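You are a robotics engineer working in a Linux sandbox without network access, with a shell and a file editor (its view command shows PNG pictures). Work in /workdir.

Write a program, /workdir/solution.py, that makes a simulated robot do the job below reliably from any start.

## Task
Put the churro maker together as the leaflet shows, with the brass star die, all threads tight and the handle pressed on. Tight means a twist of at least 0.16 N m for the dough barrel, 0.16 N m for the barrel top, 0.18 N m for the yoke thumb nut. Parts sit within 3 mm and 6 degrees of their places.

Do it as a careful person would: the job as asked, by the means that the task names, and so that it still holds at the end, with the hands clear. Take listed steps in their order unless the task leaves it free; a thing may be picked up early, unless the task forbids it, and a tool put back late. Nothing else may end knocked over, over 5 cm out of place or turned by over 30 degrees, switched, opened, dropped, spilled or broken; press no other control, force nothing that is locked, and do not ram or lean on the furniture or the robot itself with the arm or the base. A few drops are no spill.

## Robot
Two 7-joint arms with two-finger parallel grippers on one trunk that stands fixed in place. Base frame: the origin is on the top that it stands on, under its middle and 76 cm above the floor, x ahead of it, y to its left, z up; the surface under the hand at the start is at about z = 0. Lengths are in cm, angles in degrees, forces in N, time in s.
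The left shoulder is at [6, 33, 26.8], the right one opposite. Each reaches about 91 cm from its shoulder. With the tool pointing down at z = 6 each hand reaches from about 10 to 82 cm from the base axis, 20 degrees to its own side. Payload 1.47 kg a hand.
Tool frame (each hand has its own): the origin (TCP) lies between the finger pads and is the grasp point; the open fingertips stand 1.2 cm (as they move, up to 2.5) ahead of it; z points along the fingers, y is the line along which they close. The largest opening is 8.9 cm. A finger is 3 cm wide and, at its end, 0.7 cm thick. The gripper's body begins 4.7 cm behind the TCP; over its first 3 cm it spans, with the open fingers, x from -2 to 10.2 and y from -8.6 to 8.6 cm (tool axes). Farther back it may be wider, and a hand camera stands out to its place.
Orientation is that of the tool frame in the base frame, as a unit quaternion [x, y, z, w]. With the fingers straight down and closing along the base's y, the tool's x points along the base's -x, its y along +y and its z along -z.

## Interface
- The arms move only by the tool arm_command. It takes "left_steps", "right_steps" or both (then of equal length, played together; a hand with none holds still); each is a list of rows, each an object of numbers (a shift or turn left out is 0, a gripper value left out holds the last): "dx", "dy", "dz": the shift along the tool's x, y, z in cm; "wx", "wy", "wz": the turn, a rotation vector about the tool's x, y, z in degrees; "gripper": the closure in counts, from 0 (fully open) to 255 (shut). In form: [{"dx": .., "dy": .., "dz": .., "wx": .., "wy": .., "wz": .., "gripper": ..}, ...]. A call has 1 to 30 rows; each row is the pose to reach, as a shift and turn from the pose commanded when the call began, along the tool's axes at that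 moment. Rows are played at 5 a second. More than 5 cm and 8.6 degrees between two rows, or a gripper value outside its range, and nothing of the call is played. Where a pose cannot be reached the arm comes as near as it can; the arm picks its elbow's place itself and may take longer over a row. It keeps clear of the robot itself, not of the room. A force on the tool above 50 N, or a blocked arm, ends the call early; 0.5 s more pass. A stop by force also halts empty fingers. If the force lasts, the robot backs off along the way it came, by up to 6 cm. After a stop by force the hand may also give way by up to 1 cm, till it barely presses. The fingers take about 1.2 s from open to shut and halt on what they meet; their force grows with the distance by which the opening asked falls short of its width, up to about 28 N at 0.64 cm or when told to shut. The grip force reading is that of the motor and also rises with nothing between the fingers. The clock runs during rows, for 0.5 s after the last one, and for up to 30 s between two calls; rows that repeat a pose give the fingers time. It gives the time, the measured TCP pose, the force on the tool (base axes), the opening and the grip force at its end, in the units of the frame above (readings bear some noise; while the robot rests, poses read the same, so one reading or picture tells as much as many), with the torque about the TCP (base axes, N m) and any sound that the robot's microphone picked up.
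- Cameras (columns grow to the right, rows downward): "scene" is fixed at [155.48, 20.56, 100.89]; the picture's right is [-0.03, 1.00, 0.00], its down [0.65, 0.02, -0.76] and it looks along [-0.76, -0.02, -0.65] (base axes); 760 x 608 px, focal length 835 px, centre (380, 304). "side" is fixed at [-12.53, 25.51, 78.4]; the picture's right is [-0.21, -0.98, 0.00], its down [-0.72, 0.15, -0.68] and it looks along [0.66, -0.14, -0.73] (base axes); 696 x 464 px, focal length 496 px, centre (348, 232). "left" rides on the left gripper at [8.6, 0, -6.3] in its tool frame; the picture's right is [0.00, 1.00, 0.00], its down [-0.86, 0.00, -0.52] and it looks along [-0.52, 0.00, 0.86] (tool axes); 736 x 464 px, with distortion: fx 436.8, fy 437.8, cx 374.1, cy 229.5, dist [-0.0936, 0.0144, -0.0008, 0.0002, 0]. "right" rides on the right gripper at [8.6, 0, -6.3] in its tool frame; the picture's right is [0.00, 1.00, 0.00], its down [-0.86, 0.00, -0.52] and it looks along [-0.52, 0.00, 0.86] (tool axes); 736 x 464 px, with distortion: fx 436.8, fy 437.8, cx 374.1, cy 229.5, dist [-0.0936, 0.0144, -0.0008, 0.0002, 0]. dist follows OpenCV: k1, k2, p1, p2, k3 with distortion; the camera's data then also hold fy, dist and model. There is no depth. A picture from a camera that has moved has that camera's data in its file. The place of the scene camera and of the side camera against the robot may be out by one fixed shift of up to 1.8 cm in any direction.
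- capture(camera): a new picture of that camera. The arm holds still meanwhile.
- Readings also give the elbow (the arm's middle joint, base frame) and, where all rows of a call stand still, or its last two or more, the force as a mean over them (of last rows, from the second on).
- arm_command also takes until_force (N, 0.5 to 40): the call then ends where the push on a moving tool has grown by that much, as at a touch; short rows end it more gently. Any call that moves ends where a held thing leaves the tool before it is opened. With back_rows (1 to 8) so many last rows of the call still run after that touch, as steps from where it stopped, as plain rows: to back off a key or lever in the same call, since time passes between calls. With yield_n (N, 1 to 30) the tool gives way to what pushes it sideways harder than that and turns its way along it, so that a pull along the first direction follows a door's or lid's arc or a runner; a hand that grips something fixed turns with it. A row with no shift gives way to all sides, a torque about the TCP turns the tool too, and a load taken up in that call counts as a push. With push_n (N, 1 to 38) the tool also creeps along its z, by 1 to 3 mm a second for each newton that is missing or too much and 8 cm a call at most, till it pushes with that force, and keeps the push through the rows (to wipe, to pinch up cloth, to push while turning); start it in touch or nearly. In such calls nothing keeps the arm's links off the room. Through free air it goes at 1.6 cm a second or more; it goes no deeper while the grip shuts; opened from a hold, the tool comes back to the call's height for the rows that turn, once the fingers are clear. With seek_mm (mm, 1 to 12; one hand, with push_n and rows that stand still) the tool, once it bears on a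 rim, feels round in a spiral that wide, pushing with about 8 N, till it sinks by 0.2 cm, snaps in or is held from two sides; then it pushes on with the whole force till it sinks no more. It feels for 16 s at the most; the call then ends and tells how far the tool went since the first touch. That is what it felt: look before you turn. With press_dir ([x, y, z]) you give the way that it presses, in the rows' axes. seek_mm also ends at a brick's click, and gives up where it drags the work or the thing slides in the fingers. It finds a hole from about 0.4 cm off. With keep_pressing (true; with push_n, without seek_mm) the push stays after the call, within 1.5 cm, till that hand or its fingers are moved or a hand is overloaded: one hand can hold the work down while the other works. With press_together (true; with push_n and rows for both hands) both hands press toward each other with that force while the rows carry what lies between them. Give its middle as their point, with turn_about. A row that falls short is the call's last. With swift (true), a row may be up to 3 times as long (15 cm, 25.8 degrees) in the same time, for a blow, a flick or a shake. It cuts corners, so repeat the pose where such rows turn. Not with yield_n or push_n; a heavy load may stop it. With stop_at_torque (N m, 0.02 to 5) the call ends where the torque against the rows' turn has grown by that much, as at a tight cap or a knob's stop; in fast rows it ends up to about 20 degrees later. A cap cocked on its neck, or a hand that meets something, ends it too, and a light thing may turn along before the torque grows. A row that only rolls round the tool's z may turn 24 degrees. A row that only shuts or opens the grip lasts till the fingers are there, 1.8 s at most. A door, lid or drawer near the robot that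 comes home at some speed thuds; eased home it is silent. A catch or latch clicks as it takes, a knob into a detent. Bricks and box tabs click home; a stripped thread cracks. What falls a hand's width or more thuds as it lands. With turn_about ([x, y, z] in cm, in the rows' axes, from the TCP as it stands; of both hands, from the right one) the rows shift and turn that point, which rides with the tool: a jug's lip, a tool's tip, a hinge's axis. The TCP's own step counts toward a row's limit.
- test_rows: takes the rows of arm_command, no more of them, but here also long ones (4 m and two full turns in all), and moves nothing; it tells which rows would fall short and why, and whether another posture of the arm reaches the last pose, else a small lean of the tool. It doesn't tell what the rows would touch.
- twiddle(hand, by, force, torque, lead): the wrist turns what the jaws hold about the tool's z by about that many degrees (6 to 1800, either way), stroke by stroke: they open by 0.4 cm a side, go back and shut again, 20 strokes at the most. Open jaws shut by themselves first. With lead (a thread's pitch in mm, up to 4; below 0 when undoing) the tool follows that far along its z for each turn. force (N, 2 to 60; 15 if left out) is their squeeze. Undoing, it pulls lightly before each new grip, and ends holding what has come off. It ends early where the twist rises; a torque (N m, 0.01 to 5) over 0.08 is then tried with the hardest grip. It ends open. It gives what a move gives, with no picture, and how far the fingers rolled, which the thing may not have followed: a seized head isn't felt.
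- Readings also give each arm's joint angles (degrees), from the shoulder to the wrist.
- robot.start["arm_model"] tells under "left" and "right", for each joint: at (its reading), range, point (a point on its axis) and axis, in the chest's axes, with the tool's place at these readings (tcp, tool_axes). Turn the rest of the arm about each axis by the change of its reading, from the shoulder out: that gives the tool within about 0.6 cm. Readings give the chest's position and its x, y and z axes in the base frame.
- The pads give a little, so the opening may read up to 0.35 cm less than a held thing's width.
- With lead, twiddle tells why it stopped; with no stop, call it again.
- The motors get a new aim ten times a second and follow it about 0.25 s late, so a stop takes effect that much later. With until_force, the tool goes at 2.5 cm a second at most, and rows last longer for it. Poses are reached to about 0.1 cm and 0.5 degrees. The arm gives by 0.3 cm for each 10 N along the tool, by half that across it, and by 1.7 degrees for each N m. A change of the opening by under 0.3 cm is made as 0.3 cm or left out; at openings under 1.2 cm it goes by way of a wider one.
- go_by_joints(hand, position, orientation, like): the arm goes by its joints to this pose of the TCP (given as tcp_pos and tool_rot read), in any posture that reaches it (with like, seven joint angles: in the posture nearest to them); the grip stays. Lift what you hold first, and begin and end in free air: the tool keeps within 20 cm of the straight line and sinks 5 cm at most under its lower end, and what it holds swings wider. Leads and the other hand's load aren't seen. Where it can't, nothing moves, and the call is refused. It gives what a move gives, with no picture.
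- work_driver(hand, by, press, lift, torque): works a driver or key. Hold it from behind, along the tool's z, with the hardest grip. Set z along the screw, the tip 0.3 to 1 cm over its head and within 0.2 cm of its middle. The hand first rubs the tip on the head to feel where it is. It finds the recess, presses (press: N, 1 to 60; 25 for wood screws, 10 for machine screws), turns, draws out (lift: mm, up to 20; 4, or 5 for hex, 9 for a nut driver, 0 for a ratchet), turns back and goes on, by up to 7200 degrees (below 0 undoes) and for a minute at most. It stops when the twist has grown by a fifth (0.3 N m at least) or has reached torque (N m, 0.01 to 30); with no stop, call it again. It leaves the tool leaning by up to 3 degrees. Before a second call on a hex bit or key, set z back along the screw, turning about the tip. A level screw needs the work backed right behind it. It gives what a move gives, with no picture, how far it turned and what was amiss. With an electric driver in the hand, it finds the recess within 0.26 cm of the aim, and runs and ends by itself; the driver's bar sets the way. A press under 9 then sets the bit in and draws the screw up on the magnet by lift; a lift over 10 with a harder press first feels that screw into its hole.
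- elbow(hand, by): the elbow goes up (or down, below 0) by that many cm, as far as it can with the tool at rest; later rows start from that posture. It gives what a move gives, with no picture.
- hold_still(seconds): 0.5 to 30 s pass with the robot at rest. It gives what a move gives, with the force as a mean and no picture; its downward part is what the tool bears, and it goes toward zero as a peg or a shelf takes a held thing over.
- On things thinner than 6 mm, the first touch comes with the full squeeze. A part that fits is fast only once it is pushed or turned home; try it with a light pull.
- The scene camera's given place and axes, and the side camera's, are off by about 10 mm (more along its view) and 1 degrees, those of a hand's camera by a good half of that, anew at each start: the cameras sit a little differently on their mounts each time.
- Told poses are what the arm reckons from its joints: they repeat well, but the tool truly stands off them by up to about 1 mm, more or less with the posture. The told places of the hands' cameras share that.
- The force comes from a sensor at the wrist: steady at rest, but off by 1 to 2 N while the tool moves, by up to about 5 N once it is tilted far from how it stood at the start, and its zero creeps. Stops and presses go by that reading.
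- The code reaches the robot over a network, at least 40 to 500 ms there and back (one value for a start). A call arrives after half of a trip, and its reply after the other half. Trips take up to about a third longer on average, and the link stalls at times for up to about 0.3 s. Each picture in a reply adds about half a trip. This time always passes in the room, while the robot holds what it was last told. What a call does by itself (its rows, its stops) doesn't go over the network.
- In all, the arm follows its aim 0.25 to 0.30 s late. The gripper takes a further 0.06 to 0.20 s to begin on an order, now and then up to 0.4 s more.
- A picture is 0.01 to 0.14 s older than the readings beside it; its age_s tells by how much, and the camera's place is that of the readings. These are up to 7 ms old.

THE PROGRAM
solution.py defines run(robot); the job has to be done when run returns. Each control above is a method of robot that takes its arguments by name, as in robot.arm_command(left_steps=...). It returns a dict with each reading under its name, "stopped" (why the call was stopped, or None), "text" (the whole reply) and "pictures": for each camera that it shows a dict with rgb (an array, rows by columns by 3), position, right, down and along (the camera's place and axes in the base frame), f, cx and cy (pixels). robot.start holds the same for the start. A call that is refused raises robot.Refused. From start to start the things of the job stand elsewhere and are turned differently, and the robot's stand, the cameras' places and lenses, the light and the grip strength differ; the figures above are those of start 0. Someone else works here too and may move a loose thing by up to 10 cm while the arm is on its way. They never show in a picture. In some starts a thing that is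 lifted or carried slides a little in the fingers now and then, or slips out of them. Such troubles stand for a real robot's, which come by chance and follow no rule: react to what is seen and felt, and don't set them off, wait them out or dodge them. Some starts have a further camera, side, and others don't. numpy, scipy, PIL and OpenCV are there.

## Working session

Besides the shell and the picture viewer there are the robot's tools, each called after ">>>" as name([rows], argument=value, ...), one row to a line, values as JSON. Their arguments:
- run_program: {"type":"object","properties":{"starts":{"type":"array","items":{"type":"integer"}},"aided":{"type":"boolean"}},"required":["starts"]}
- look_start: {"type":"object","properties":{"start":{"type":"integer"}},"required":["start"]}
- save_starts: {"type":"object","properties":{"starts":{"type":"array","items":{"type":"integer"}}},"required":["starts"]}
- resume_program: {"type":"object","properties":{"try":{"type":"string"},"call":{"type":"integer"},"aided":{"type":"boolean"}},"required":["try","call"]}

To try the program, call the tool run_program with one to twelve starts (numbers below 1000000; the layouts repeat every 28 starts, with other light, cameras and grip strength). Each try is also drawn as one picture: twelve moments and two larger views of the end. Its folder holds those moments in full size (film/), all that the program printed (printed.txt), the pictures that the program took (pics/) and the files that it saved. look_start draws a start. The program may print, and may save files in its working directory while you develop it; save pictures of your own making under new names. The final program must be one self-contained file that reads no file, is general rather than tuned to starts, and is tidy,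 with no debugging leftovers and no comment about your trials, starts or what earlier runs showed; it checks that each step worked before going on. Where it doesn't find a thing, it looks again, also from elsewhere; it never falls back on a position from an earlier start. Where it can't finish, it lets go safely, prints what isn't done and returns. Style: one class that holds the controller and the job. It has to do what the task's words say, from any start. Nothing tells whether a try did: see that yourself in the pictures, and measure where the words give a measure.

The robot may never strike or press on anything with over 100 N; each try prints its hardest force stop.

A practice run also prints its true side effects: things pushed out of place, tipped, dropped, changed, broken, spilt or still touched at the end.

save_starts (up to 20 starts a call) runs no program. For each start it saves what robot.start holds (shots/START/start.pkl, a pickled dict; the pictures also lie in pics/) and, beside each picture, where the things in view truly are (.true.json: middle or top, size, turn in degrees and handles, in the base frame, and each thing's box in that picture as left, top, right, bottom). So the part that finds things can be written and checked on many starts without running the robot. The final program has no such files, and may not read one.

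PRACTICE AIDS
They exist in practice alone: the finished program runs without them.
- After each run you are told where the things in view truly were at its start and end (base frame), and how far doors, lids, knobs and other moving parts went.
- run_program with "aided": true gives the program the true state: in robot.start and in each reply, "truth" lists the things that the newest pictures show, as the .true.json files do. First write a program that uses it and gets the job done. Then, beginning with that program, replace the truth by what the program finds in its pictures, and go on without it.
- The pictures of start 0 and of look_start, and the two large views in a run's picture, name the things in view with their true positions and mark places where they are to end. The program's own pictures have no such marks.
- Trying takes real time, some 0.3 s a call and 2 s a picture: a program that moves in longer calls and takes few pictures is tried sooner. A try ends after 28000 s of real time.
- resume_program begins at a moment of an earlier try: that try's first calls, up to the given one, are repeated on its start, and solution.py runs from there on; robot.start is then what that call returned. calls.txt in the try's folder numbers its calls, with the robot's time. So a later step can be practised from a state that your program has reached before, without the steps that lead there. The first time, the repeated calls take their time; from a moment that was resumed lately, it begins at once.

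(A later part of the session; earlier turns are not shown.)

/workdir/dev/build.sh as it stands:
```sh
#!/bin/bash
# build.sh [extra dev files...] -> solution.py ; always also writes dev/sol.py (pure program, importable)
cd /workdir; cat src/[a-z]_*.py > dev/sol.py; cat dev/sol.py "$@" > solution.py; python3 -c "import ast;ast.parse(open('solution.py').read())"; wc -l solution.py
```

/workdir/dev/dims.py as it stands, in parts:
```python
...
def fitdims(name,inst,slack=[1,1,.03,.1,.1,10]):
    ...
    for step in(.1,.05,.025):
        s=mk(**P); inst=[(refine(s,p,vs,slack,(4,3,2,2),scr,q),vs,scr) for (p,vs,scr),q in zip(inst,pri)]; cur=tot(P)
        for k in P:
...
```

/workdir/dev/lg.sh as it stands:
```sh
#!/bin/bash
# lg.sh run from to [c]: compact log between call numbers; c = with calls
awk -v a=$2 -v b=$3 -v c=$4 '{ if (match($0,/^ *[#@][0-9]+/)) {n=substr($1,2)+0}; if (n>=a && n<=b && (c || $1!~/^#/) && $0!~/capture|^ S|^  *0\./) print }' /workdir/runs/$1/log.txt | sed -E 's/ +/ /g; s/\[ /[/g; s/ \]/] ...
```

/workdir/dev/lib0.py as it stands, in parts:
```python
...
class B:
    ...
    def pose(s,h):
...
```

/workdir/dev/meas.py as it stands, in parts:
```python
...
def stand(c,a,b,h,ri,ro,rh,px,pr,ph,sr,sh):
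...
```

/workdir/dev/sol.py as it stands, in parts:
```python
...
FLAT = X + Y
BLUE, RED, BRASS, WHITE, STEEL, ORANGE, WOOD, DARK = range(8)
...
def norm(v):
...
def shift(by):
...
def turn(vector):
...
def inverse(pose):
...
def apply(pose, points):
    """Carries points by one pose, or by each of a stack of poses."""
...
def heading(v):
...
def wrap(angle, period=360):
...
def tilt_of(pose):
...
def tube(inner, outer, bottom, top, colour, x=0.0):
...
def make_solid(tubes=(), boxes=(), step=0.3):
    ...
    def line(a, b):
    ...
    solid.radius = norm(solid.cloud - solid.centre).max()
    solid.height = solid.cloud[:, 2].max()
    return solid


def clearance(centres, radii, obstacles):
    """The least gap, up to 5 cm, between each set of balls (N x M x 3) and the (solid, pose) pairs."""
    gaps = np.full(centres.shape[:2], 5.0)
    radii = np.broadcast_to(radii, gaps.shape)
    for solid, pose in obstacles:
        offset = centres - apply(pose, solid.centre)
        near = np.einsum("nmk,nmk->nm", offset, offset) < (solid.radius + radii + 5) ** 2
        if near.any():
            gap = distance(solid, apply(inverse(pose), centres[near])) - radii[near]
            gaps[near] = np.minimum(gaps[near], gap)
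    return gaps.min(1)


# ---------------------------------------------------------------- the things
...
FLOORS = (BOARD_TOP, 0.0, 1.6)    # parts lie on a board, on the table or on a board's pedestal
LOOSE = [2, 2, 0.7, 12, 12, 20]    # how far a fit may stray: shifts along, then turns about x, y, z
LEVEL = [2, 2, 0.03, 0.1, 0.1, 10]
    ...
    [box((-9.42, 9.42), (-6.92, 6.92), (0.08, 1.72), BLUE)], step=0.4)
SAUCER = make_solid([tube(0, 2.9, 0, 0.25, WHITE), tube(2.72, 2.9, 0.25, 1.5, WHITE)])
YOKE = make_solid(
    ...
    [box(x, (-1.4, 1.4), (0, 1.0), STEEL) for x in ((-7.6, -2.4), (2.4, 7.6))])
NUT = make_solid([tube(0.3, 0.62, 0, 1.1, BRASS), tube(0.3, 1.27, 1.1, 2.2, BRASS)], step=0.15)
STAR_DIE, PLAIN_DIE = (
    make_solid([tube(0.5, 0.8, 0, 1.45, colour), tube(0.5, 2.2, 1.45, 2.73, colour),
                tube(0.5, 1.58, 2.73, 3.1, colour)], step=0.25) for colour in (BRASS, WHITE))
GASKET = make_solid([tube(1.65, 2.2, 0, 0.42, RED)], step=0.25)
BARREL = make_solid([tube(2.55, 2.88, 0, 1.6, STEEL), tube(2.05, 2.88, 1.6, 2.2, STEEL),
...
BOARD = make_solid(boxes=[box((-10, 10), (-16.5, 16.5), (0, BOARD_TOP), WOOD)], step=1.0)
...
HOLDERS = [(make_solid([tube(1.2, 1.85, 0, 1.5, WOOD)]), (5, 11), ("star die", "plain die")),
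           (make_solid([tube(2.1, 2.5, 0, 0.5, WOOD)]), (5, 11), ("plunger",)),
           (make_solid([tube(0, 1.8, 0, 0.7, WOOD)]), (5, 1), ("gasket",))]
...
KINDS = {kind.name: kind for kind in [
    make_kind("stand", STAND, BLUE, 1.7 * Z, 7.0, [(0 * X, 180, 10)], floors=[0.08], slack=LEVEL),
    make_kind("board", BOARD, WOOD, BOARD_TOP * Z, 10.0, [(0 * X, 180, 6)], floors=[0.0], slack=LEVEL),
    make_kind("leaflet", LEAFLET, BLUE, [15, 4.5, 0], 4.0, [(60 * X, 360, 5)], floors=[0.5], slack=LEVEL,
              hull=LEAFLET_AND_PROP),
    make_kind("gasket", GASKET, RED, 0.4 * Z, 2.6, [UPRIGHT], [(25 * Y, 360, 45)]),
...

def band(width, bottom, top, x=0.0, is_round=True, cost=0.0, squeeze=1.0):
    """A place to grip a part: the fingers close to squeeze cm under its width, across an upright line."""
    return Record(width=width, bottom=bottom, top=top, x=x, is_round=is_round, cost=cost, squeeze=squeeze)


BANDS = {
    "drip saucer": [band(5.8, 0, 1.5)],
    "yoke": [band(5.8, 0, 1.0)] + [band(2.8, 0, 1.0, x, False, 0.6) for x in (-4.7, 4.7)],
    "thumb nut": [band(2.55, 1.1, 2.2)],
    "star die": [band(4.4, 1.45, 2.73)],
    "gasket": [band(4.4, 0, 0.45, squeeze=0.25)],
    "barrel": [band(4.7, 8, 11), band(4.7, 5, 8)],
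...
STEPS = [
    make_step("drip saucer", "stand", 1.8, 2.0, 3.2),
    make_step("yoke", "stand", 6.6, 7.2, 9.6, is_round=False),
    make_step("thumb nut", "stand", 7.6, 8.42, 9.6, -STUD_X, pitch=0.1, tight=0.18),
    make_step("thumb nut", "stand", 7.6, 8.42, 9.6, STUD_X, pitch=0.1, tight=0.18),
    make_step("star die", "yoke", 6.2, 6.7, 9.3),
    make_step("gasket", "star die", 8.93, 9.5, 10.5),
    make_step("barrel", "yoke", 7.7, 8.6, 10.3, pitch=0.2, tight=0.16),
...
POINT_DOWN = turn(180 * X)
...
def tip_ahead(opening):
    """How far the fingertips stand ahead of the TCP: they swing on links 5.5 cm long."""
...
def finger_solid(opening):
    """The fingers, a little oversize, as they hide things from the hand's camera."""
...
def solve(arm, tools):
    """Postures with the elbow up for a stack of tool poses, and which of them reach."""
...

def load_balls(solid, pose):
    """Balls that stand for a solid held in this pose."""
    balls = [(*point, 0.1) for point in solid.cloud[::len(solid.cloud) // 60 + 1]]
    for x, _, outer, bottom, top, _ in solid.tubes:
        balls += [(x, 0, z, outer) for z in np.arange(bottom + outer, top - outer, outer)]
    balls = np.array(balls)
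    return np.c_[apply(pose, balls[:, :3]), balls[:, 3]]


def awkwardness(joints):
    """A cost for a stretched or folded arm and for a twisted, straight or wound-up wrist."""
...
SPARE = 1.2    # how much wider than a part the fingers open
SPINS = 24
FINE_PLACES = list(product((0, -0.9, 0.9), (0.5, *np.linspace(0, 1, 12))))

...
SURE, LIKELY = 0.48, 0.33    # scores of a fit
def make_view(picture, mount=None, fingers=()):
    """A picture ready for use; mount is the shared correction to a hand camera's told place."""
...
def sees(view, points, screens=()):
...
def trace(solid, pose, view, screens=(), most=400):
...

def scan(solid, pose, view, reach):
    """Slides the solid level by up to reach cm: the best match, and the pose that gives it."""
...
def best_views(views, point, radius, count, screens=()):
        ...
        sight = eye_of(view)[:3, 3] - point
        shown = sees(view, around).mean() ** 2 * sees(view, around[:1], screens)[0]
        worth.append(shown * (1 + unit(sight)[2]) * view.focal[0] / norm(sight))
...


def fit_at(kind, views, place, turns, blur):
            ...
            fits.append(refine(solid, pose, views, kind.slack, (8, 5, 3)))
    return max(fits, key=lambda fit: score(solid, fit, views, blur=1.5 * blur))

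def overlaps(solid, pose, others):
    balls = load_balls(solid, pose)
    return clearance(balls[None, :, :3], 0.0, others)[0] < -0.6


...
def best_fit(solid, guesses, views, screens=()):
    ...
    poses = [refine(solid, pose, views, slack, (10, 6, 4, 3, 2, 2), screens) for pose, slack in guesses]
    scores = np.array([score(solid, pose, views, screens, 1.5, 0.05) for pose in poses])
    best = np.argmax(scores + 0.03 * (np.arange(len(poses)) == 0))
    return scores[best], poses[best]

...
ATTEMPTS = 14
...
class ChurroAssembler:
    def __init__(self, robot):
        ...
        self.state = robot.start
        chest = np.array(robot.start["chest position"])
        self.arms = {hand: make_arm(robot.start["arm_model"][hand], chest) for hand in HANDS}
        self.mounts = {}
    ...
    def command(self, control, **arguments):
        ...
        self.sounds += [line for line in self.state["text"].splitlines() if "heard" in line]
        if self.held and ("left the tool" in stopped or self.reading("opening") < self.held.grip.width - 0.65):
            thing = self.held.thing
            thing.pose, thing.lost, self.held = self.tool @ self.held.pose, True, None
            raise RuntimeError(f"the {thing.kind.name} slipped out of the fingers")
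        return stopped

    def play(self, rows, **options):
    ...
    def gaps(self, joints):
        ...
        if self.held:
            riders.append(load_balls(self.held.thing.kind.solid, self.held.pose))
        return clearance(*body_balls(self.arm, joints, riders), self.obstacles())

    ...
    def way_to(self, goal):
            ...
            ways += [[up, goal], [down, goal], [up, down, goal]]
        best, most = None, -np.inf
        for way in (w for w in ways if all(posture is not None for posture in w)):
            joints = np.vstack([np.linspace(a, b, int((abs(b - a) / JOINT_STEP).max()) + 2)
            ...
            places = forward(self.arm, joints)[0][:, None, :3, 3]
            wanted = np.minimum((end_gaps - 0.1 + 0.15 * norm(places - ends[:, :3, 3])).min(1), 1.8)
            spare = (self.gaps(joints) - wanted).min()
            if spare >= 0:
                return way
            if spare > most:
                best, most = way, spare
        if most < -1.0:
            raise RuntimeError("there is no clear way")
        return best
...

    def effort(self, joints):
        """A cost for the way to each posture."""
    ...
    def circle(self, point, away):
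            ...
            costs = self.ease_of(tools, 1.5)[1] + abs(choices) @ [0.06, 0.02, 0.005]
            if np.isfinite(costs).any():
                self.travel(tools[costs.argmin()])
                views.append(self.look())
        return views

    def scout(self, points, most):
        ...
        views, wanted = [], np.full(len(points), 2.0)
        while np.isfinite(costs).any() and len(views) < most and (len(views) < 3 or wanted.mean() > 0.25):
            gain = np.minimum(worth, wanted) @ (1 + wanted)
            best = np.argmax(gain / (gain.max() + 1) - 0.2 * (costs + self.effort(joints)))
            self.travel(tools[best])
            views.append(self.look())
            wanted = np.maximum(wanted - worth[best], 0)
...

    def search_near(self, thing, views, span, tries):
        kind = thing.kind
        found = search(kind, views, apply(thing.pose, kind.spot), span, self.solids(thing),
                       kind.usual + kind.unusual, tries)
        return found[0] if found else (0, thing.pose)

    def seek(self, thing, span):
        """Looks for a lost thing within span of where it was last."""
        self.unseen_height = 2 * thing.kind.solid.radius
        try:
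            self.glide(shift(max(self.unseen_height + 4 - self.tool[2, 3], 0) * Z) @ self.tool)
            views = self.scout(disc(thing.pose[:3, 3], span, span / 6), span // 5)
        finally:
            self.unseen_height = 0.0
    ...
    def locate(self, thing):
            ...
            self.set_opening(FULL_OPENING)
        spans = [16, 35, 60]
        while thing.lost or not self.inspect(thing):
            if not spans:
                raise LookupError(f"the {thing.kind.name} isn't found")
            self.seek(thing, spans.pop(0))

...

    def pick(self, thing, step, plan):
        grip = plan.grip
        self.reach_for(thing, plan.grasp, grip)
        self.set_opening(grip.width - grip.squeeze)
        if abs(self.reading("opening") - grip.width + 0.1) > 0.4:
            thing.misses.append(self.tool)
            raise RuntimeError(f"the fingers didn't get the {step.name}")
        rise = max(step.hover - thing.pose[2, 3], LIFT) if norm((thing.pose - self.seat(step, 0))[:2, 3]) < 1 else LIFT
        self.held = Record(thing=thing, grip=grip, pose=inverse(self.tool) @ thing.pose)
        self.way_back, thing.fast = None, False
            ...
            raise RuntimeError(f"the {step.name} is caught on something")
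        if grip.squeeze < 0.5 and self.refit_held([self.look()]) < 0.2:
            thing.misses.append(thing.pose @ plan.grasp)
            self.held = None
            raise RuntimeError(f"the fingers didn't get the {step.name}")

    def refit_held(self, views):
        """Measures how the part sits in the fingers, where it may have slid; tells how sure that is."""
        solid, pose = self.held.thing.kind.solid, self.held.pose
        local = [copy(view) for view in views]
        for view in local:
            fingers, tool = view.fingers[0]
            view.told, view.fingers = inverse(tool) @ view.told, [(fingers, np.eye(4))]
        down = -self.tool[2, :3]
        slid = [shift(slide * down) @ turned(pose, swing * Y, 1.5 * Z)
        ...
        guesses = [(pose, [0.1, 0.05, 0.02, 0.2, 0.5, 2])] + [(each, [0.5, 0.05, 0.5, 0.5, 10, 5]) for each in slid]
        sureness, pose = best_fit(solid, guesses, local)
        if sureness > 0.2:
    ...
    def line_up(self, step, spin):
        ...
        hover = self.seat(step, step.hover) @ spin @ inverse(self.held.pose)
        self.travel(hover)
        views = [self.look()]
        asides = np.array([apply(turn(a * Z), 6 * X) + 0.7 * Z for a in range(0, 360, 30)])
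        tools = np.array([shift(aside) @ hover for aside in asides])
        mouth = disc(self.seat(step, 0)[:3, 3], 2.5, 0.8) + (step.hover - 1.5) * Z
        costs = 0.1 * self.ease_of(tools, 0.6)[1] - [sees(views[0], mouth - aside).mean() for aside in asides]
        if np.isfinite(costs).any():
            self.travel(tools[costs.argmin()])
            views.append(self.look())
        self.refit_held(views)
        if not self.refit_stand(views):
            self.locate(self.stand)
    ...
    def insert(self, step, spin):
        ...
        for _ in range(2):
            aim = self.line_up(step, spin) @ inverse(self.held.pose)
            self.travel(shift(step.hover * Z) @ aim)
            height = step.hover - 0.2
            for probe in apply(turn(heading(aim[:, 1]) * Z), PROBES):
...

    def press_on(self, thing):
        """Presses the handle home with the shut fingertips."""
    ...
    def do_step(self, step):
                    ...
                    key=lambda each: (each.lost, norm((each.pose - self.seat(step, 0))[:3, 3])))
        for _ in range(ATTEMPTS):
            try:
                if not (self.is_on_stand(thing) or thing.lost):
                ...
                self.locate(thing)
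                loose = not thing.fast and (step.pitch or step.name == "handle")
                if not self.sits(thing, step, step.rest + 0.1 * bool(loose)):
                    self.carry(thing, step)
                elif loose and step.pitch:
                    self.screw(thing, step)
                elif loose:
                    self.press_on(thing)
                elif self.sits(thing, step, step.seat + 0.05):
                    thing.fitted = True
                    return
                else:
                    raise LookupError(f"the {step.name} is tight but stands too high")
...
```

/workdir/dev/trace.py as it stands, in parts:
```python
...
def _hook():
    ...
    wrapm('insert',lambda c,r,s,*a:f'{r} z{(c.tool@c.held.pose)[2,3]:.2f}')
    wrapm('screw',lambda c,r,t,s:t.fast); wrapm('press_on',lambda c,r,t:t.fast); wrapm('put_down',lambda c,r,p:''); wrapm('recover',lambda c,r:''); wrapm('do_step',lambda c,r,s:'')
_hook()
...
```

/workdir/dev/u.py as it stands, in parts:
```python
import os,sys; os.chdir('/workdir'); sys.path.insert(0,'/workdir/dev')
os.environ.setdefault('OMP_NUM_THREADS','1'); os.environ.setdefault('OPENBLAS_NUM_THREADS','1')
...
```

View /workdir/runs/010_start30/film.png

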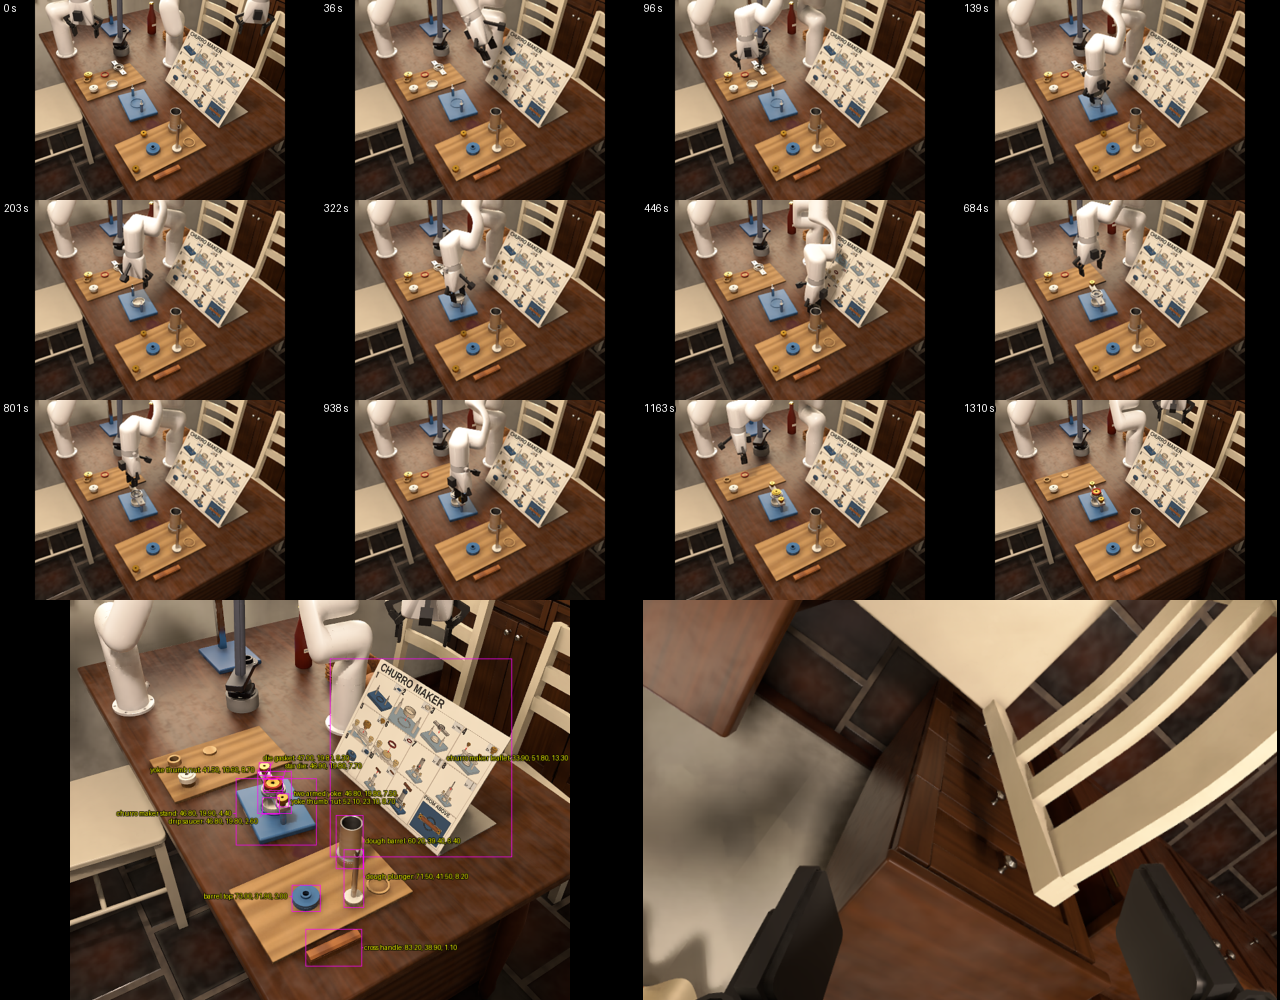

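```bash
cd /workdir && cat >> dev/u.py <<'EOF'
def events(run,what=None,upto=10**9,frm=0):
    """(state, views since the previous state) for each traced event; things as Records, solids list"""
    V=[];n=0;E=[]
    for f in sorted(glob.glob(f'runs/{run}/rec*.pkl')):
      for name,k,o in pickle.load(open(f,'rb')):
        if name=='state':
            if (what is None or k['what'] in what) and k['n']>=frm:
                e=Record(**k); e.things=[Record(**dict(t,kind=KINDS[t['kind']])) for t in k['things']]; e.raw=[x for x in V[-8:]]; e.fix=[(HOLDERS[i][0],p) for i,p in k['fixtures']]; e.st=st; E.append(e)
            continue
        n+=name!='start'
        if n>upto: return E
        if isinstance(o,str): continue
        if 'left_tcp_pos' in o: st={a:b for a,b in o.items() if a!='pictures'}
        if name=='capture' and k['camera'] in HANDS: V.append((n,k['camera'],o,st))
    return E
def views_of(e,count=3):
    R=[]
    for n,h,o,st in e.raw[-count:]:
        v=make_view(unpack(o)['pictures'][h],e.mounts[h],[(finger_solid(st[h+'_opening']),tool_of(st,h))]); v.n=n; v.truth=o.get('truth'); v.state=st; v.hand=h; R.append(v)
    return R
def screens_of(e,t): return e.fix+[(o.kind.hull,o.pose) for o in e.things if o is not t and not o.lost]
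def subject(e):
    V=views_of(e); p=np.mean([(v.fingers[0][1]@shift(11*Z))[:3,3] for v in V],0)
    return min([t for t in e.things if not t.fitted and t.kind.slack is LOOSE],key=lambda t:norm((apply(t.pose,t.kind.solid.centre)-p)[:2])),V
EOF
cat > dev/t.py <<'EOF'
from u import *
I={}
for s in (30,31,39,48):
    for e in events(f'010_start{s}',['inspect']):
        t,V=subject(e); I.setdefault(t.kind.name,[]).append((s,e.n)); e.raw=e.raw[-3:]; pickle.dump((dict(vars(e),things=[dict(vars(x),kind=x.kind.name) for x in e.things],fix=None)),open(f'/tmp/i_{s}_{e.n}.pkl','wb'))
print(I)
ims=[]
for s in (30,31,39,48):
    e=events(f'010_start{s}',['inspect'],80)[0]; t,V=subject(e)
    ims+=[zoom(V[0],SAUCER,t.pose,f'{s} {tilt_of(t.pose):.0f}',W=330),zoom(V[1],SAUCER,t.pose,'',[(SAUCER,shift(Z)@t.pose),(BOARD,shift(3*Z)@t.pose)],W=330)]
tiles(ims,4)
EOF
python3 dev/t.py
```

```text
{'drip saucer': [(30, 51), (30, 81), (30, 108), (30, 136), (30, 164), (30, 192), (30, 222), (30, 250), (30, 274), (30, 300), (31, 49), (31, 84), (39, 53), (39, 73), (39, 94), (39, 236), (39, 260), (39, 281), (39, 309), (39, 330), (39, 476), (39, 496), (39, 517), (39, 537), (39, 557), (39, 578), (48, 51), (48, 71), (48, 216), (48, 237), (48, 383), (48, 405), (48, 487), (48, 555), (48, 575), (48, 604), (48, 625), (48, 644), (48, 798), (48, 819), (48, 963)], 'yoke': [(30, 307), (30, 330), (31, 91), (31, 114)], 'thumb nut': [(30, 337), (30, 366), (30, 426), (30, 433), (30, 455), (30, 504), (31, 123), (31, 148), (31, 205), (31, 212), (31, 235), (31, 283)], 'star die': [(30, 511), (30, 536), (31, 290), (31, 315)], 'gasket': [(30, 543), (30, 558), (30, 573), (30, 588), (30, 614), (31, 322), (31, 337), (31, 352), (31, 367), (31, 382), (31, 397), (31, 412), (31, 427), (31, 442), (31, 457), (31, 472), (31, 487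), (31, 502), (31, 517)]}
```

View /workdir/v/a.png

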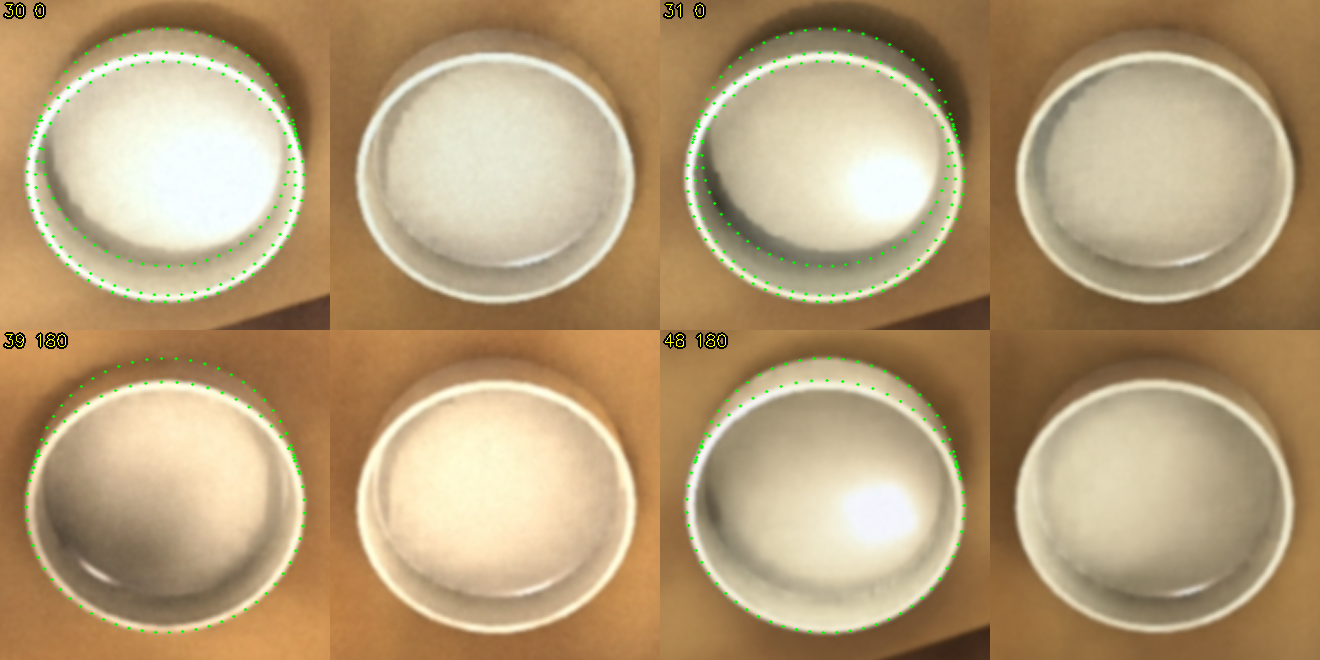

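```bash
cd /workdir && cat >> dev/u.py <<'EOF'
def ev(s,n):
    d=pickle.load(open(f'/tmp/i_{s}_{n}.pkl','rb')); e=Record(**d); e.things=[Record(**dict(t,kind=KINDS[t['kind']])) for t in d['things']]; e.fix=[(HOLDERS[i][0],p) for i,p in d['fixtures']]; return e
EOF
sed -i 's/(4,3,2,2),scr,q)/(4,3,2,2),scr)/' dev/dims.py
cat > dev/t.py <<'EOF'
from dims import *
for name,L in {'drip saucer':[(30,51),(31,49),(39,53),(48,51)],'yoke':[(30,307),(31,91),(30,330),(31,114)],'thumb nut':[(30,337),(30,433),(31,123),(31,212),(30,426),(31,283)],'star die':[(30,511),(31,290),(30,536),(31,315)],'gasket':[(30,543),(31,322)]}.items():
    I=[]
    for s,n in L:
        e=ev(s,n); t,V=subject(e); p=t.pose
        if tilt_of(p)>90: p=shift(p[:3,3]*FLAT+.9*Z)
        I.append((p,V,screens_of(e,t)))
    so,I=fitdims(name,I,[1,1,.3,.01,.01,10]); T=[near_truth(V[0].truth,name,p)[0] for p,V,_ in I]; print('   z',np.array([p[2,3] for p,_,_ in I]),[(t['centre'][2],t['size']) for t in T[::3]])
EOF
python3 dev/t.py; dev/lg.sh 010_start31 323 330 c; dev/lg.sh 010_start30 592 614 c
```

```text
drip saucer 4 0.75 {'R': 2.9, 'f': 0.25, 'r': 2.72, 'H': 1.5}
   z [1.06 1.11 1.06 1.1 ] [(1.7, [5.8, 5.8, 1.6]), (1.7, [5.8, 5.8, 1.6])]
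yoke 4 0.66 {'h': 1.23, 'R': 2.875, 't': 1.0, 'ci': 2.3, 'co': 2.525, 'H': 1.75, 'q': 0.375, 'L': 7.575, 'w': 1.375}
   z [0.94 0.94 6.64 6.64] [(1.8, [15.2, 5.8, 1.8]), (7.5, [15.2, 5.8, 1.8])]
thumb nut 6 0.64 {'h': 0.33, 'rs': 0.705, 'z': 1.1, 'R': 1.27, 'H': 2.2}
   z [0.93 0.96 0.77 0.98 7.66 7.66] [(2.0, [2.6, 2.6, 2.2]), (2.0, [2.6, 2.6, 2.2])]
star die 4 0.63 {'h': 0.3, 'n': 0.8, 'z': 1.45, 'R': 2.2, 'z2': 2.73, 'b': 1.58, 'H': 3.25}
   z [1.1  0.17 6.35 6.37] [(2.5, [4.4, 4.4, 3.1]), (7.7, [4.4, 4.4, 3.1])]
gasket 2 0.79 {'r': 1.65, 'R': 2.2, 'H': 0.42}
   z [1.7  1.76] [(1.9, [4.4, 4.4, 0.5])]
 #323 go_ l p[25.95,-4.66,9.52] F[-.3,.0,.0] Tz.01 w8.88/.0 
 #325 arm l p[25.89,-4.76,8.62] F[-.2,-.3,.1] Tz.0 w5.59/.1 
 #326 arm l p[25.96,-4.69,4.11] F[-.1,-.1,.1] Tz.01 w5.59/.2 
@326 reach_for: gasket at[25.94 -4.72 1.95] tilt.0 err[.04 -.02 .05] ttilt0 [.86]
 #327 arm l p[25.97,-4.7,4.11] F[-.1,-.1,.2] Tz.01 w4.15/.7 
 #328 arm l p[25.94,-4.76,6.62] F[-.3,-.1,.2] Tz.0 w4.08/.0 
@329 refit_held: [-.03 -. 2.36] ax[-.04 .34] gasket at[25.91 -4.78 4.46] tilt.0 err[.01 -.08 2.56] ttilt0 [.02]
Trying again: the fingers didn't get the gasket.
 #330 arm l p[25.93,-4.74,6.59] F[-.2,.0,-.1] Tz.0 w6.29/.0 
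@330 recover:
@330 plan: left cost.20 lean0/0 g[. . 2.32] seat
 #592 arm l p[26.66,-2.38,4.0] F[.4,.4,-1.5] Tz-.01 w5.56/.1 
@592 reach_for: gasket at[26.73 -2.39 1.9] tilt.0 err[.03 .01 .] ttilt0 [.87]
 #593 arm l p[26.66,-2.4,4.01] F[.2,-.1,-1.5] Tz-.01 w4.21/1.4 
 #594 arm l p[26.7,-2.4,6.51] F[.2,.5,-1.6] Tz-.02 w4.21/.6 
@595 refit_held: [-.32 -.01 2.63] ax[2.16 -.25] gasket at[26.49 -2.16 4.08] tilt2.2 err[-.21 .24 -.32] ttilt0 [.84]
 #596 go_ l p[46.89,19.73,16.64] F[.2,.4,-1.6] Tz-.01 w4.21/1.1 
 #597 go_ l p[46.9,19.68,13.1] F[.0,.2,-1.7] Tz-.01 w4.16/.0 
 #599 go_ l p[46.89,19.68,16.21] F[.4,.3,-1.8] Tz-.02 w4.16/.1 
 #600 go_ l p[40.93,19.71,13.89] F[.1,.2,-1.7] Tz-.01 w4.16/.1 
@601 refit_held: [-.32 -.01 2.63] ax[2.16 -.25] gasket at[40.83 19.91 11.45] tilt.1 rel[-5.09 3.13 11.25] err[-6.27 .31 2.05] ttilt5 [.1]
@601 line_up: seat[46.85 19.8] off[.04 -.05] [.1 .71]
 #602 go_ l p[40.88,19.73,16.12] F[.5,.1,-1.8] Tz-.01 w4.16/.1 
 #603 go_ l p[46.96,19.62,13.1] F[.1,.4,-1.6] Tz-.01 w4.16/.0 
 #604 arm l p[46.96,19.57,13.02] F[.3,.5,-1.5] Tz-.01 w4.16/.1 
 #605 arm l p[46.99,19.63,11.87] F[.4,.5,-1.0] Tz.0 w4.16/.6  row 10 : t
@605 insert: True z9.23 [.1 .71]
 #606 arm l p[46.99,19.64,11.86] F[.5,.3,-1.7] Tz.0 w5.56/.1 
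 #607 arm l p[46.8,19.8,17.34] F[.3,.1,-1.7] Tz-.01 w5.56/.2 
 #608 arm l p[46.81,19.78,17.32] F[.3,.3,-1.7] Tz-.01 w8.88/.1 
 #609 go_ l p[46.87,19.84,20.7] F[.4,.1,-1.8] Tz-.01 w8.88/.1 
 #611 go_ l p[46.85,19.87,20.62] F[.3,.2,-1.7] Tz-.01 w8.88/.1 
 #613 go_ l p[46.86,19.82,20.58] F[.3,-.1,-1.8] Tz-.01 w8.88/.0 
@614 inspect: gasket at[47.05 19.69 9.44] tilt4.2 rel[.09 -.27 9.24] err[-.05 -.01 .04] ttilt4 [.8 -1. .83 .84]
@614 plan: left cost.32 lean0/4 g[. . 2.32] seat
```

```bash
cd /workdir && cat > dev/ed.py <<'EOF'
import glob
def rep(old,new,count=1):
    hits=[f for f in sorted(glob.glob('/workdir/src/*.py')) if old in open(f).read()]
    n=sum(open(f).read().count(old) for f in hits)
    if n!=count: print('!! MATCHES',n,'for',old[:70].strip()); return
    for f in hits: s=open(f).read(); open(f,'w').write(s.replace(old,new))
def redef(text):
    """replace the function/method of the same name"""
    import re
    text=text.strip('\n')+'\n'; ind,name=re.match(r'( *)def (\w+)',text).groups()
    for f in sorted(glob.glob('/workdir/src/*.py')):
        s=open(f).read(); m=re.search(rf'^{ind}def {name}\(.*\n(?:\n*{ind} .*\n)*',s,re.M)
        if m: open(f,'w').write(s[:m.start()]+text+s[m.end():]); return
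    print('!! NO DEF',name)
EOF
cat > /tmp/p.py <<'EOF'
import sys; sys.path.insert(0,'/workdir/dev'); from ed import *
rep('''    solid.height = solid.cloud[:, 2].max()
    return solid
''','''    solid.height = solid.cloud[:, 2].max()
    solid.filling = filling_of(solid, max(0.7, 2 * step))
    return solid


def filling_of(solid, step):
    """Points all through a solid, at most step apart."""
    def ticks(low, high):
        return np.linspace(low, high, int(np.ceil((high - low) / step)) + 1)

    points = [point for corners in solid.boxes for point in product(*map(ticks, corners[:3], corners[3:6]))]
    for x, inner, outer, bottom, top, _ in solid.tubes:
        for radius, z in product(np.arange(outer, inner, -step), ticks(bottom, top)):
            angles = ticks(0, 2 * np.pi * radius)[1:] / radius
            points += [(x + radius * np.cos(a), radius * np.sin(a), z) for a in angles]
    return np.array(points)
''')
rep('''def load_balls(solid, pose):
    """Balls that stand for a solid held in this pose."""
    balls = [(*point, 0.1) for point in solid.cloud[::len(solid.cloud) // 60 + 1]]
    for x, _, outer, bottom, top, _ in solid.tubes:
        balls += [(x, 0, z, outer) for z in np.arange(bottom + outer, top - outer, outer)]
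    balls = np.array(balls)
    return np.c_[apply(pose, balls[:, :3]), balls[:, 3]]


''','')
rep('''            riders.append(load_balls(self.held.thing.kind.solid, self.held.pose))
''','''            riders.append(np.insert(apply(self.held.pose, self.held.thing.kind.solid.filling), 3, 0.2, axis=1))
''')
rep('''    balls = load_balls(solid, pose)
    return clearance(balls[None, :, :3], 0.0, others)[0] < -0.6
''','''    return clearance(apply(pose, solid.filling)[None], 0.0, others)[0] < -0.6


def fallen(solid, pose, others):
    """The pose in which a solid that sinks straight down first meets something."""
    poses = np.array([shift(-depth * Z) @ pose for depth in np.arange(0, 50, 0.15)])
    return poses[np.argmax(clearance(apply(poses, solid.filling), 0.0, others) < -0.02)]
''')
rep('''        best, most = None, -np.inf
        for way in''','''        best, most = None, 0.6
        for way in''')
rep('''            wanted = np.minimum((end_gaps - 0.1 + 0.15 * norm(places - ends[:, :3, 3])).min(1), 1.8)
            spare = (self.gaps(joints) - wanted).min()
            if spare >= 0:
                return way
            if spare > most:
                best, most = way, spare
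        if most < -1.0:
''','''            gaps = self.gaps(joints)
            excused = (end_gaps - 0.15 + 0.1 * norm(places - ends[:, :3, 3])).min(1)    # the ends may be tight
            room = gaps[gaps < excused].min(initial=np.inf)
            if room > 1.7:
                return way
            if room > most:
                best, most = way, room
        if best is None:
''')
rep('''    def effort(self, joints):''','''    def travel_to_any(self, tools, costs):
        """Goes to the cheapest of these tool poses to which a way is clear; tells which that was."""
        for index in np.argsort(costs)[:min(np.isfinite(costs).sum(), 6)]:
            try:
                way = self.way_to(solve(self.arm, tools[[index]])[0][0])
            except RuntimeError:
                continue
            for posture in way:
                self.swing(posture)
            return index
        return None

    def effort(self, joints):''')
rep('''            if np.isfinite(costs).any():
                self.travel(tools[costs.argmin()])
                views.append(self.look())
        return views''','''            if self.travel_to_any(tools, costs) is not None:
                views.append(self.look())
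        return views''')
rep('''        while np.isfinite(costs).any() and len(views) < most and (len(views) < 3 or wanted.mean() > 0.25):
            gain = np.minimum(worth, wanted) @ (1 + wanted)
            best = np.argmax(gain / (gain.max() + 1) - 0.2 * (costs + self.effort(joints)))
            self.travel(tools[best])
''','''        while len(views) < most and (len(views) < 3 or wanted.mean() > 0.25):
            gain = np.minimum(worth, wanted) @ (1 + wanted)
            best = self.travel_to_any(tools, 0.2 * (costs + self.effort(joints)) - gain / (gain.max() + 1))
            if best is None:
                break
''')
rep('''        costs = 0.1 * self.ease_of(tools, 0.6)[1] - [sees(views[0], mouth - aside).mean() for aside in asides]
        if np.isfinite(costs).any():
            self.travel(tools[costs.argmin()])
            views.append(self.look())
        self.refit_held(views)
''','''        costs = 0.1 * self.ease_of(tools, 1.0)[1] - [sees(views[0], mouth - aside).mean() for aside in asides]
        if self.travel_to_any(tools, costs) is not None:
            views.append(self.look())
''')
rep('''        self.travel(hover)
        views = [self.look()]
''','''        self.travel(hover)
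        views = [self.check_held()]
''')
rep('''6 * X) + 0.7 * Z for a''','''6 * X) + Z for a''')
rep('''            aim = self.line_up(step, spin) @ inverse(self.held.pose)
            self.travel(shift(step.hover * Z) @ aim)
''','''            seat = self.line_up(step, spin)
            self.travel(shift(step.hover * Z) @ seat @ inverse(self.held.pose))
            self.check_held()
            aim = seat @ inverse(self.held.pose)
''')
rep('''        if grip.squeeze < 0.5 and self.refit_held([self.look()]) < 0.2:
            thing.misses.append(thing.pose @ plan.grasp)
            self.held = None
            raise RuntimeError(f"the fingers didn't get the {step.name}")

    def refit_held(self, views):
''','''        if grip.is_soft and self.refit_held(self.look()) < LIKELY:
            thing.misses.append(thing.pose @ plan.grasp)
            self.note_slip()

    def check_held(self):
        """Looks at the part in the fingers, and gives that view."""
        view = self.look()
        if self.refit_held(view) < 0.25:
            if self.held.grip.is_soft:
                self.note_slip()
            raise RuntimeError(f"the {self.held.thing.kind.name} has turned in the fingers")
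        return view

    def refit_held(self, view):
''')
rep('''        local = [copy(view) for view in views]
        for view in local:
            fingers, tool = view.fingers[0]
            view.told, view.fingers = inverse(tool) @ view.told, [(fingers, np.eye(4))]
''','''        local = copy(view)
        local.told, local.fingers = inverse(self.tool) @ view.told, [(view.fingers[0][0], np.eye(4))]
''')
rep("best_fit(solid, guesses, local)","best_fit(solid, guesses, [local])")
rep("self.refit_held([self.look()])","self.refit_held(self.look())")
rep('''        self.set_opening(grip.width - grip.squeeze)
        if abs(self.reading("opening") - grip.width + 0.1) > 0.4:
            thing.misses''','''        if not self.shut_on(grip):
            thing.misses''')
rep('''            self.set_opening(grip.width - grip.squeeze)
            if abs(self.reading("opening") - grip.width + 0.1) > 0.4:
''','''            if not self.shut_on(grip):
''')
rep('''    def pick(self, thing, step, plan):''','''    def shut_on(self, grip):
        """Shuts the fingers; tells whether they hold something of the right width, as far as that is felt."""
        self.set_opening(grip.width - (SOFT_SQUEEZE if grip.is_soft else SQUEEZE))
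        return grip.is_soft or abs(self.reading("opening") - grip.width + 0.1) < 0.4

    def pick(self, thing, step, plan):''')
rep('''        if self.held and ("left the tool" in stopped or self.reading("opening") < self.held.grip.width - 0.65):
            thing = self.held.thing
            thing.pose, thing.lost, self.held = self.tool @ self.held.pose, True, None
            raise RuntimeError(f"the {thing.kind.name} slipped out of the fingers")
        return stopped
''','''        if self.held and ("left the tool" in stopped or self.reading("opening") < self.held.opening - 0.5):
            self.note_slip()
        return stopped

    def note_slip(self):
        held, thing = self.held, self.held.thing
        thing.pose = fallen(thing.kind.solid, self.tool @ held.pose, self.obstacles())
        thing.lost, self.held = True, None
        raise RuntimeError(f"the {thing.kind.name} slipped out of the fingers")
''')
rep("pose=inverse(self.tool) @ thing.pose)","pose=inverse(self.tool) @ thing.pose, opening=self.reading(\"opening\"))")
rep('''def band(width, bottom, top, x=0.0, is_round=True, cost=0.0, squeeze=1.0):
    """A place to grip a part: the fingers close to squeeze cm under its width, across an upright line."""
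    return Record(width=width, bottom=bottom, top=top, x=x, is_round=is_round, cost=cost, squeeze=squeeze)''','''def band(width, bottom, top, x=0.0, is_round=True, cost=0.0, is_soft=False):
    """A place to grip a part: the fingers close across an upright line."""
    return Record(width=width, bottom=bottom, top=top, x=x, is_round=is_round, cost=cost, is_soft=is_soft)''')
rep("band(4.4, 0, 0.45, squeeze=0.25)","band(4.4, -0.3, 0.45, is_soft=True)")
rep("SPINS = 24\n","SQUEEZE, SOFT_SQUEEZE = 1.0, 0.7    # how much narrower they are asked to shut\nSPINS = 24\n")
rep("tube(2.72, 2.9, 0.25, 1.5, WHITE)","tube(2.72, 2.9, 0.3, 1.6, WHITE)"); rep("tube(0, 2.9, 0, 0.25, WHITE)","tube(0, 2.9, 0, 0.3, WHITE)")
rep("band(5.8, 0, 1.5)","band(5.8, 0, 1.6)"); rep("band(4.4, 1.45, 2.73)","band(4.4, 1.55, 2.8)")
rep('''tube(0.5, 0.8, 0, 1.45, colour), tube(0.5, 2.2, 1.45, 2.73, colour),
                tube(0.5, 1.58, 2.73, 3.1, colour)]''','''tube(0.5, 0.8, 0, 1.55, colour), tube(0.5, 2.2, 1.55, 2.83, colour),
                tube(0.5, 1.58, 2.83, 3.15, colour)]''')
rep("tube(0.3, 0.62, 0, 1.1, BRASS)","tube(0.3, 0.68, 0, 1.1, BRASS)")
rep("tube(1.65, 2.2, 0, 0.42, RED)","tube(1.65, 2.2, 0, 0.45, RED)")
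rep('''"star die", 8.93, 9.5, 10.5)''','''"star die", 9.0, 9.75, 10.7)''')
rep('''def scan(solid, pose, view, reach):''','''def merit(solid, pose, views, screens=(), blur=1.0, doubt=0.5):
    """Ranks poses of one solid: of two that agree alike, the one that explains more edges is better."""
    extent = sum(trace(solid, pose, view, screens, 9999).weight.sum() for view in views)
    return score(solid, pose, views, screens, blur, doubt) * extent ** 0.3


def scan(solid, pose, view, reach):''')
rep("return max(fits, key=lambda fit: score(solid, fit, views, blur=1.5 * blur))","return max(fits, key=lambda fit: merit(solid, fit, views, blur=1.5 * blur))")
rep('''    scores = np.array([score(solid, pose, views, screens, 1.5, 0.05) for pose in poses])
    best = np.argmax(scores + 0.03 * (np.arange(len(poses)) == 0))
    return scores[best], poses[best]''','''    best = max(poses, key=lambda pose: merit(solid, pose, views, screens, 1.5, 0.05) * (1 + 0.05 * (pose is poses[0])))
    return score(solid, best, views, screens, 1.5, 0.05), best''')
redef('''
    def search_near(self, thing, views, span, tries):
        """The best fit of a thing around where it was last: on the table, or on any level of the stand."""
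        kind, middle, screens = thing.kind, apply(thing.pose, thing.kind.spot), self.solids(thing)
        turns = kind.usual + kind.unusual
        found = search(kind, views, middle, span, screens, turns, tries)
        if thing is not self.stand and norm((thing.pose - self.stand.pose)[:2, 3]) < span + 5:
            for floor in {round(apply(thing.pose, kind.solid.cloud)[:, 2].min(), 1), *STAND_FLOORS}:
                if all(sureness < SURE for sureness, _ in found):
                    raised = Record(**{**vars(kind), "floors": [floor]})
                    found += search(raised, views, self.stand.pose[:3, 3], 11, screens, turns, 2)
        return max(found, key=lambda fit: fit[0], default=(0, thing.pose))
''')
rep("LOOSE = [","STAND_FLOORS = (1.9, 7.6)    # its plate and the yoke\nLOOSE = [")
rep('''        spans = [16, 35, 60]
        while thing.lost or not self.inspect(thing):
            if not spans:
                raise LookupError(f"the {thing.kind.name} isn't found")
            self.seek(thing, spans.pop(0))''','''        if self.inspect(thing):
            return
        for span in (16, 35, 60):
            self.seek(thing, span)
            if not thing.lost and self.inspect(thing):
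                return
        raise LookupError(f"the {thing.kind.name} isn't found")''')
rep('''    def press_on(self, thing):''','''    def centre_on(self, thing, step):
        """Pinches the die's rim from two sides, which nudges the equally wide gasket around its boss."""
        die, grip = self.named(step.mate)[0], BANDS[step.mate][0]
        grasp = shift((grip.top - 0.35 + tip_ahead(grip.width)) * Z) @ POINT_DOWN
        across = heading((inverse(die.pose) @ self.stand.pose)[:, 0])
        for side in (-40, 40, -40):
            grasps = np.array([turn((across + side + half) * Z) @ grasp for half in (0, 180)])
            joints, costs = self.ease_of(shift(5 * Z) @ die.pose @ grasps, 0.5)
            self.reach_for(die, grasps[np.argmin(costs + self.effort(joints))], grip)
            self.shut_on(grip)
            self.back_off(grip.width + SPARE)

    def press_on(self, thing):''')
rep('''                if not self.sits(thing, step, step.rest + 0.1 * bool(loose)):
                    self.carry''','''                error = inverse(self.named(step.mate)[0].pose) @ thing.pose
                if step.name == "gasket" and norm(error[:2, 3]) < 0.45 and error[2, 3] > 2.95:
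                    self.centre_on(thing, step)
                elif not self.sits(thing, step, step.rest + 0.1 * bool(loose)):
                    self.carry''')
EOF
python3 /tmp/p.py
cat > dev/mkres.py <<'EOF'
# mkres.py RUN CALL -> dev/res.py : restores the traced state at that call
from u import *
import base64,zlib
run,n=sys.argv[1],int(sys.argv[2]); S=None; off=int(sys.argv[3]) if len(sys.argv)>3 else 0
for f in sorted(glob.glob(f'runs/{run}/rec*.pkl')):
    for name,k,o in pickle.load(open(f,'rb')):
        if name=='start': st={a:o[a] for a in('arm_model','chest position') if a in o}
        if name=='state' and k['n']<=n: S=k
print(S['what'],S['n'],[t['kind'] for t in S['things'] if t['fitted']],S['held'])
open('dev/res.py','w').write(f'''
import base64 as _b,zlib as _z
_ST,_S0=_pk.loads(_z.decompress(_b.b64decode({base64.b64encode(zlib.compress(pickle.dumps((S,st))))!r})))
_init=ChurroAssembler.__init__
def _i(c,robot):
    for k,v in _S0.items(): robot.start.setdefault(k,v)
    robot.log[0][2].update(_S0); robot.n={n}; robot.log[0][1]['n0']={n}; _init(c,robot)
def _sv(c):
    c.hand,c.mounts,c.unseen_height=_ST['hand'],_ST['mounts'],0.
    c.fixtures+=[(HOLDERS[i][0],p) for i,p in _ST['fixtures']]
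    for t in _ST['things']: vars(c.add_thing(t['kind'],t['pose'])).update({{k:v for k,v in t.items() if k!='kind'}})
    c.stand=c.things[0]
ChurroAssembler.__init__=_i; ChurroAssembler.survey=_sv
_ds=ChurroAssembler.do_step
ChurroAssembler.do_step=lambda c,s:STEPS.index(s)<sum(t['fitted'] for t in _ST['things']) or _ds(c,s)
''')
EOF
sed -i "s/        n+=name!='start'/        n+=k.get('n0',0) if name=='start' else 1/" dev/u.py
python3 dev/mkres.py 010_start31 315 && dev/build.sh dev/rec.py dev/trace.py dev/res.py
cat > dev/t.py <<'EOF'
from u import *
for s,n in [(30,51),(39,53),(48,51),(48,71),(31,84),(30,337),(30,511),(30,536),(30,614),(31,91),(31,322)]:
    e=ev(s,n); t,V=subject(e); c=ChurroAssembler.__new__(ChurroAssembler); c.things=e.things; c.stand=e.things[0]; c.fixtures=e.fix; c.held=None; c.circle=lambda *a:V; t0=time.time()
    sc,p=c.search_near(t,V,11,3); ok=c.inspect(t); T,er=near_truth(V[0].truth,t.kind.name,t.pose); print(s,n,t.kind.name,f'search {sc:.2f} tilt {tilt_of(p):.0f}',ok,f'{tilt_of(t.pose):.0f}/{T["tilt"]}',er,round(t.pose[2,3],2),round(time.time()-t0,1))
EOF
python3 dev/t.py
```

```text
plan 315 ['drip saucer', 'star die', 'thumb nut', 'thumb nut', 'yoke'] None
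1756 solution.py
30 51 drip saucer search 0.71 tilt 0 True 0/0 [-0.04  0.05  0.07] 0.97 0.8
39 53 drip saucer search 0.69 tilt 0 True 0/0 [0.   0.1  0.06] 0.96 0.7
48 51 drip saucer search 0.63 tilt 0 True 0/0 [-0.03 -0.04  0.11] 1.01 0.7
48 71 drip saucer search 0.66 tilt 87 True 87/93 [-0.05  0.03  0.09] 2.85 0.6
31 84 drip saucer search 0.71 tilt 1 True 0/0 [0.03 0.07 0.1 ] 1.9 0.8
30 337 thumb nut search 0.63 tilt 2 True 0/0 [0.02 0.04 0.03] 0.93 0.7
30 511 star die search 0.60 tilt 3 True 0/3 [-0.06  0.06  0.1 ] 1.0 0.7
30 536 star die search 0.59 tilt 0 True 0/0 [-0.05  0.02  0.15] 6.25 1.6
30 614 gasket search 0.65 tilt 4 True 4/4 [-0.05 -0.01  0.01] 9.21 0.5
31 91 yoke search 0.59 tilt 0 True 0/0 [0.02 0.   0.03] 0.93 0.8
31 322 gasket search 0.00 tilt 0 True 0/0 [0.04 0.   0.03] 1.73 0.2
```

```bash
cd /workdir && cat > /tmp/p.py <<'EOF'
import sys; sys.path.insert(0,'/workdir/dev'); from ed import *
rep("sees(view, around[:1], screens)[0]","sees(view, around[:1] + Z, screens)[0]")
redef('''
    def sits(self, thing, step, height, slack=1.0):
        """Whether a part is over its seat, upright and no higher than this."""
        error = inverse(self.seat(step, height)) @ thing.pose
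        aligned = step.is_round or abs(wrap(heading(error[:, 0]), 180)) < 4
        return aligned and -1 < error[2, 3] < 0.2 and max(norm(error[:2, 3]) / 0.25, tilt_of(error) / 4.5) < slack
''')
rep('''                loose = not thing.fast and (step.pitch or step.name == "handle")
                error = inverse(self.named(step.mate)[0].pose) @ thing.pose
                if step.name == "gasket" and norm(error[:2, 3]) < 0.45 and error[2, 3] > 2.95:
                    self.centre_on(thing, step)
                elif not self.sits(thing, step, step.rest + 0.1 * bool(loose)):
                    self.carry(thing, step)
                elif loose and step.pitch:
                    self.screw(thing, step)
                elif loose:
                    self.press_on(thing)
''','''                loose = bool(fasten) and not thing.fast
                if not self.sits(thing, step, step.rest + 0.15 * loose, 2 if loose and step.name == "gasket" else 1):
                    self.carry(thing, step)
                elif loose:
                    fasten(thing, step)
''')
rep('''        for _ in range(ATTEMPTS):
''','''        fasten = self.screw if step.pitch else {"gasket": self.centre_on, "handle": self.press_on}.get(step.name)
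        for _ in range(ATTEMPTS):
''')
rep("def press_on(self, thing):","def press_on(self, thing, _):")
rep('''            self.back_off(grip.width + SPARE)

    def press_on''','''            self.back_off(grip.width + SPARE)
        thing.fast = True

    def press_on''')
rep("for side in (-40, 40, -40):","for side in (-40, 40):")
EOF
python3 /tmp/p.py; sed -i "s/wrapm('press_on',lambda c,r,t:t.fast)/wrapm('press_on',lambda c,r,t,s:t.fast); wrapm('centre_on',lambda c,r,t,s:'')/" dev/trace.py; dev/build.sh dev/rec.py dev/trace.py dev/res.py; sed -n '314,317p' runs/010_start31/calls.txt | cut -c1-100
```

```text
1753 solution.py
314 535.7 s go_by_joints
315 535.8 s capture
316 538.1 s arm_command
317 539.8 s go_by_joints
```

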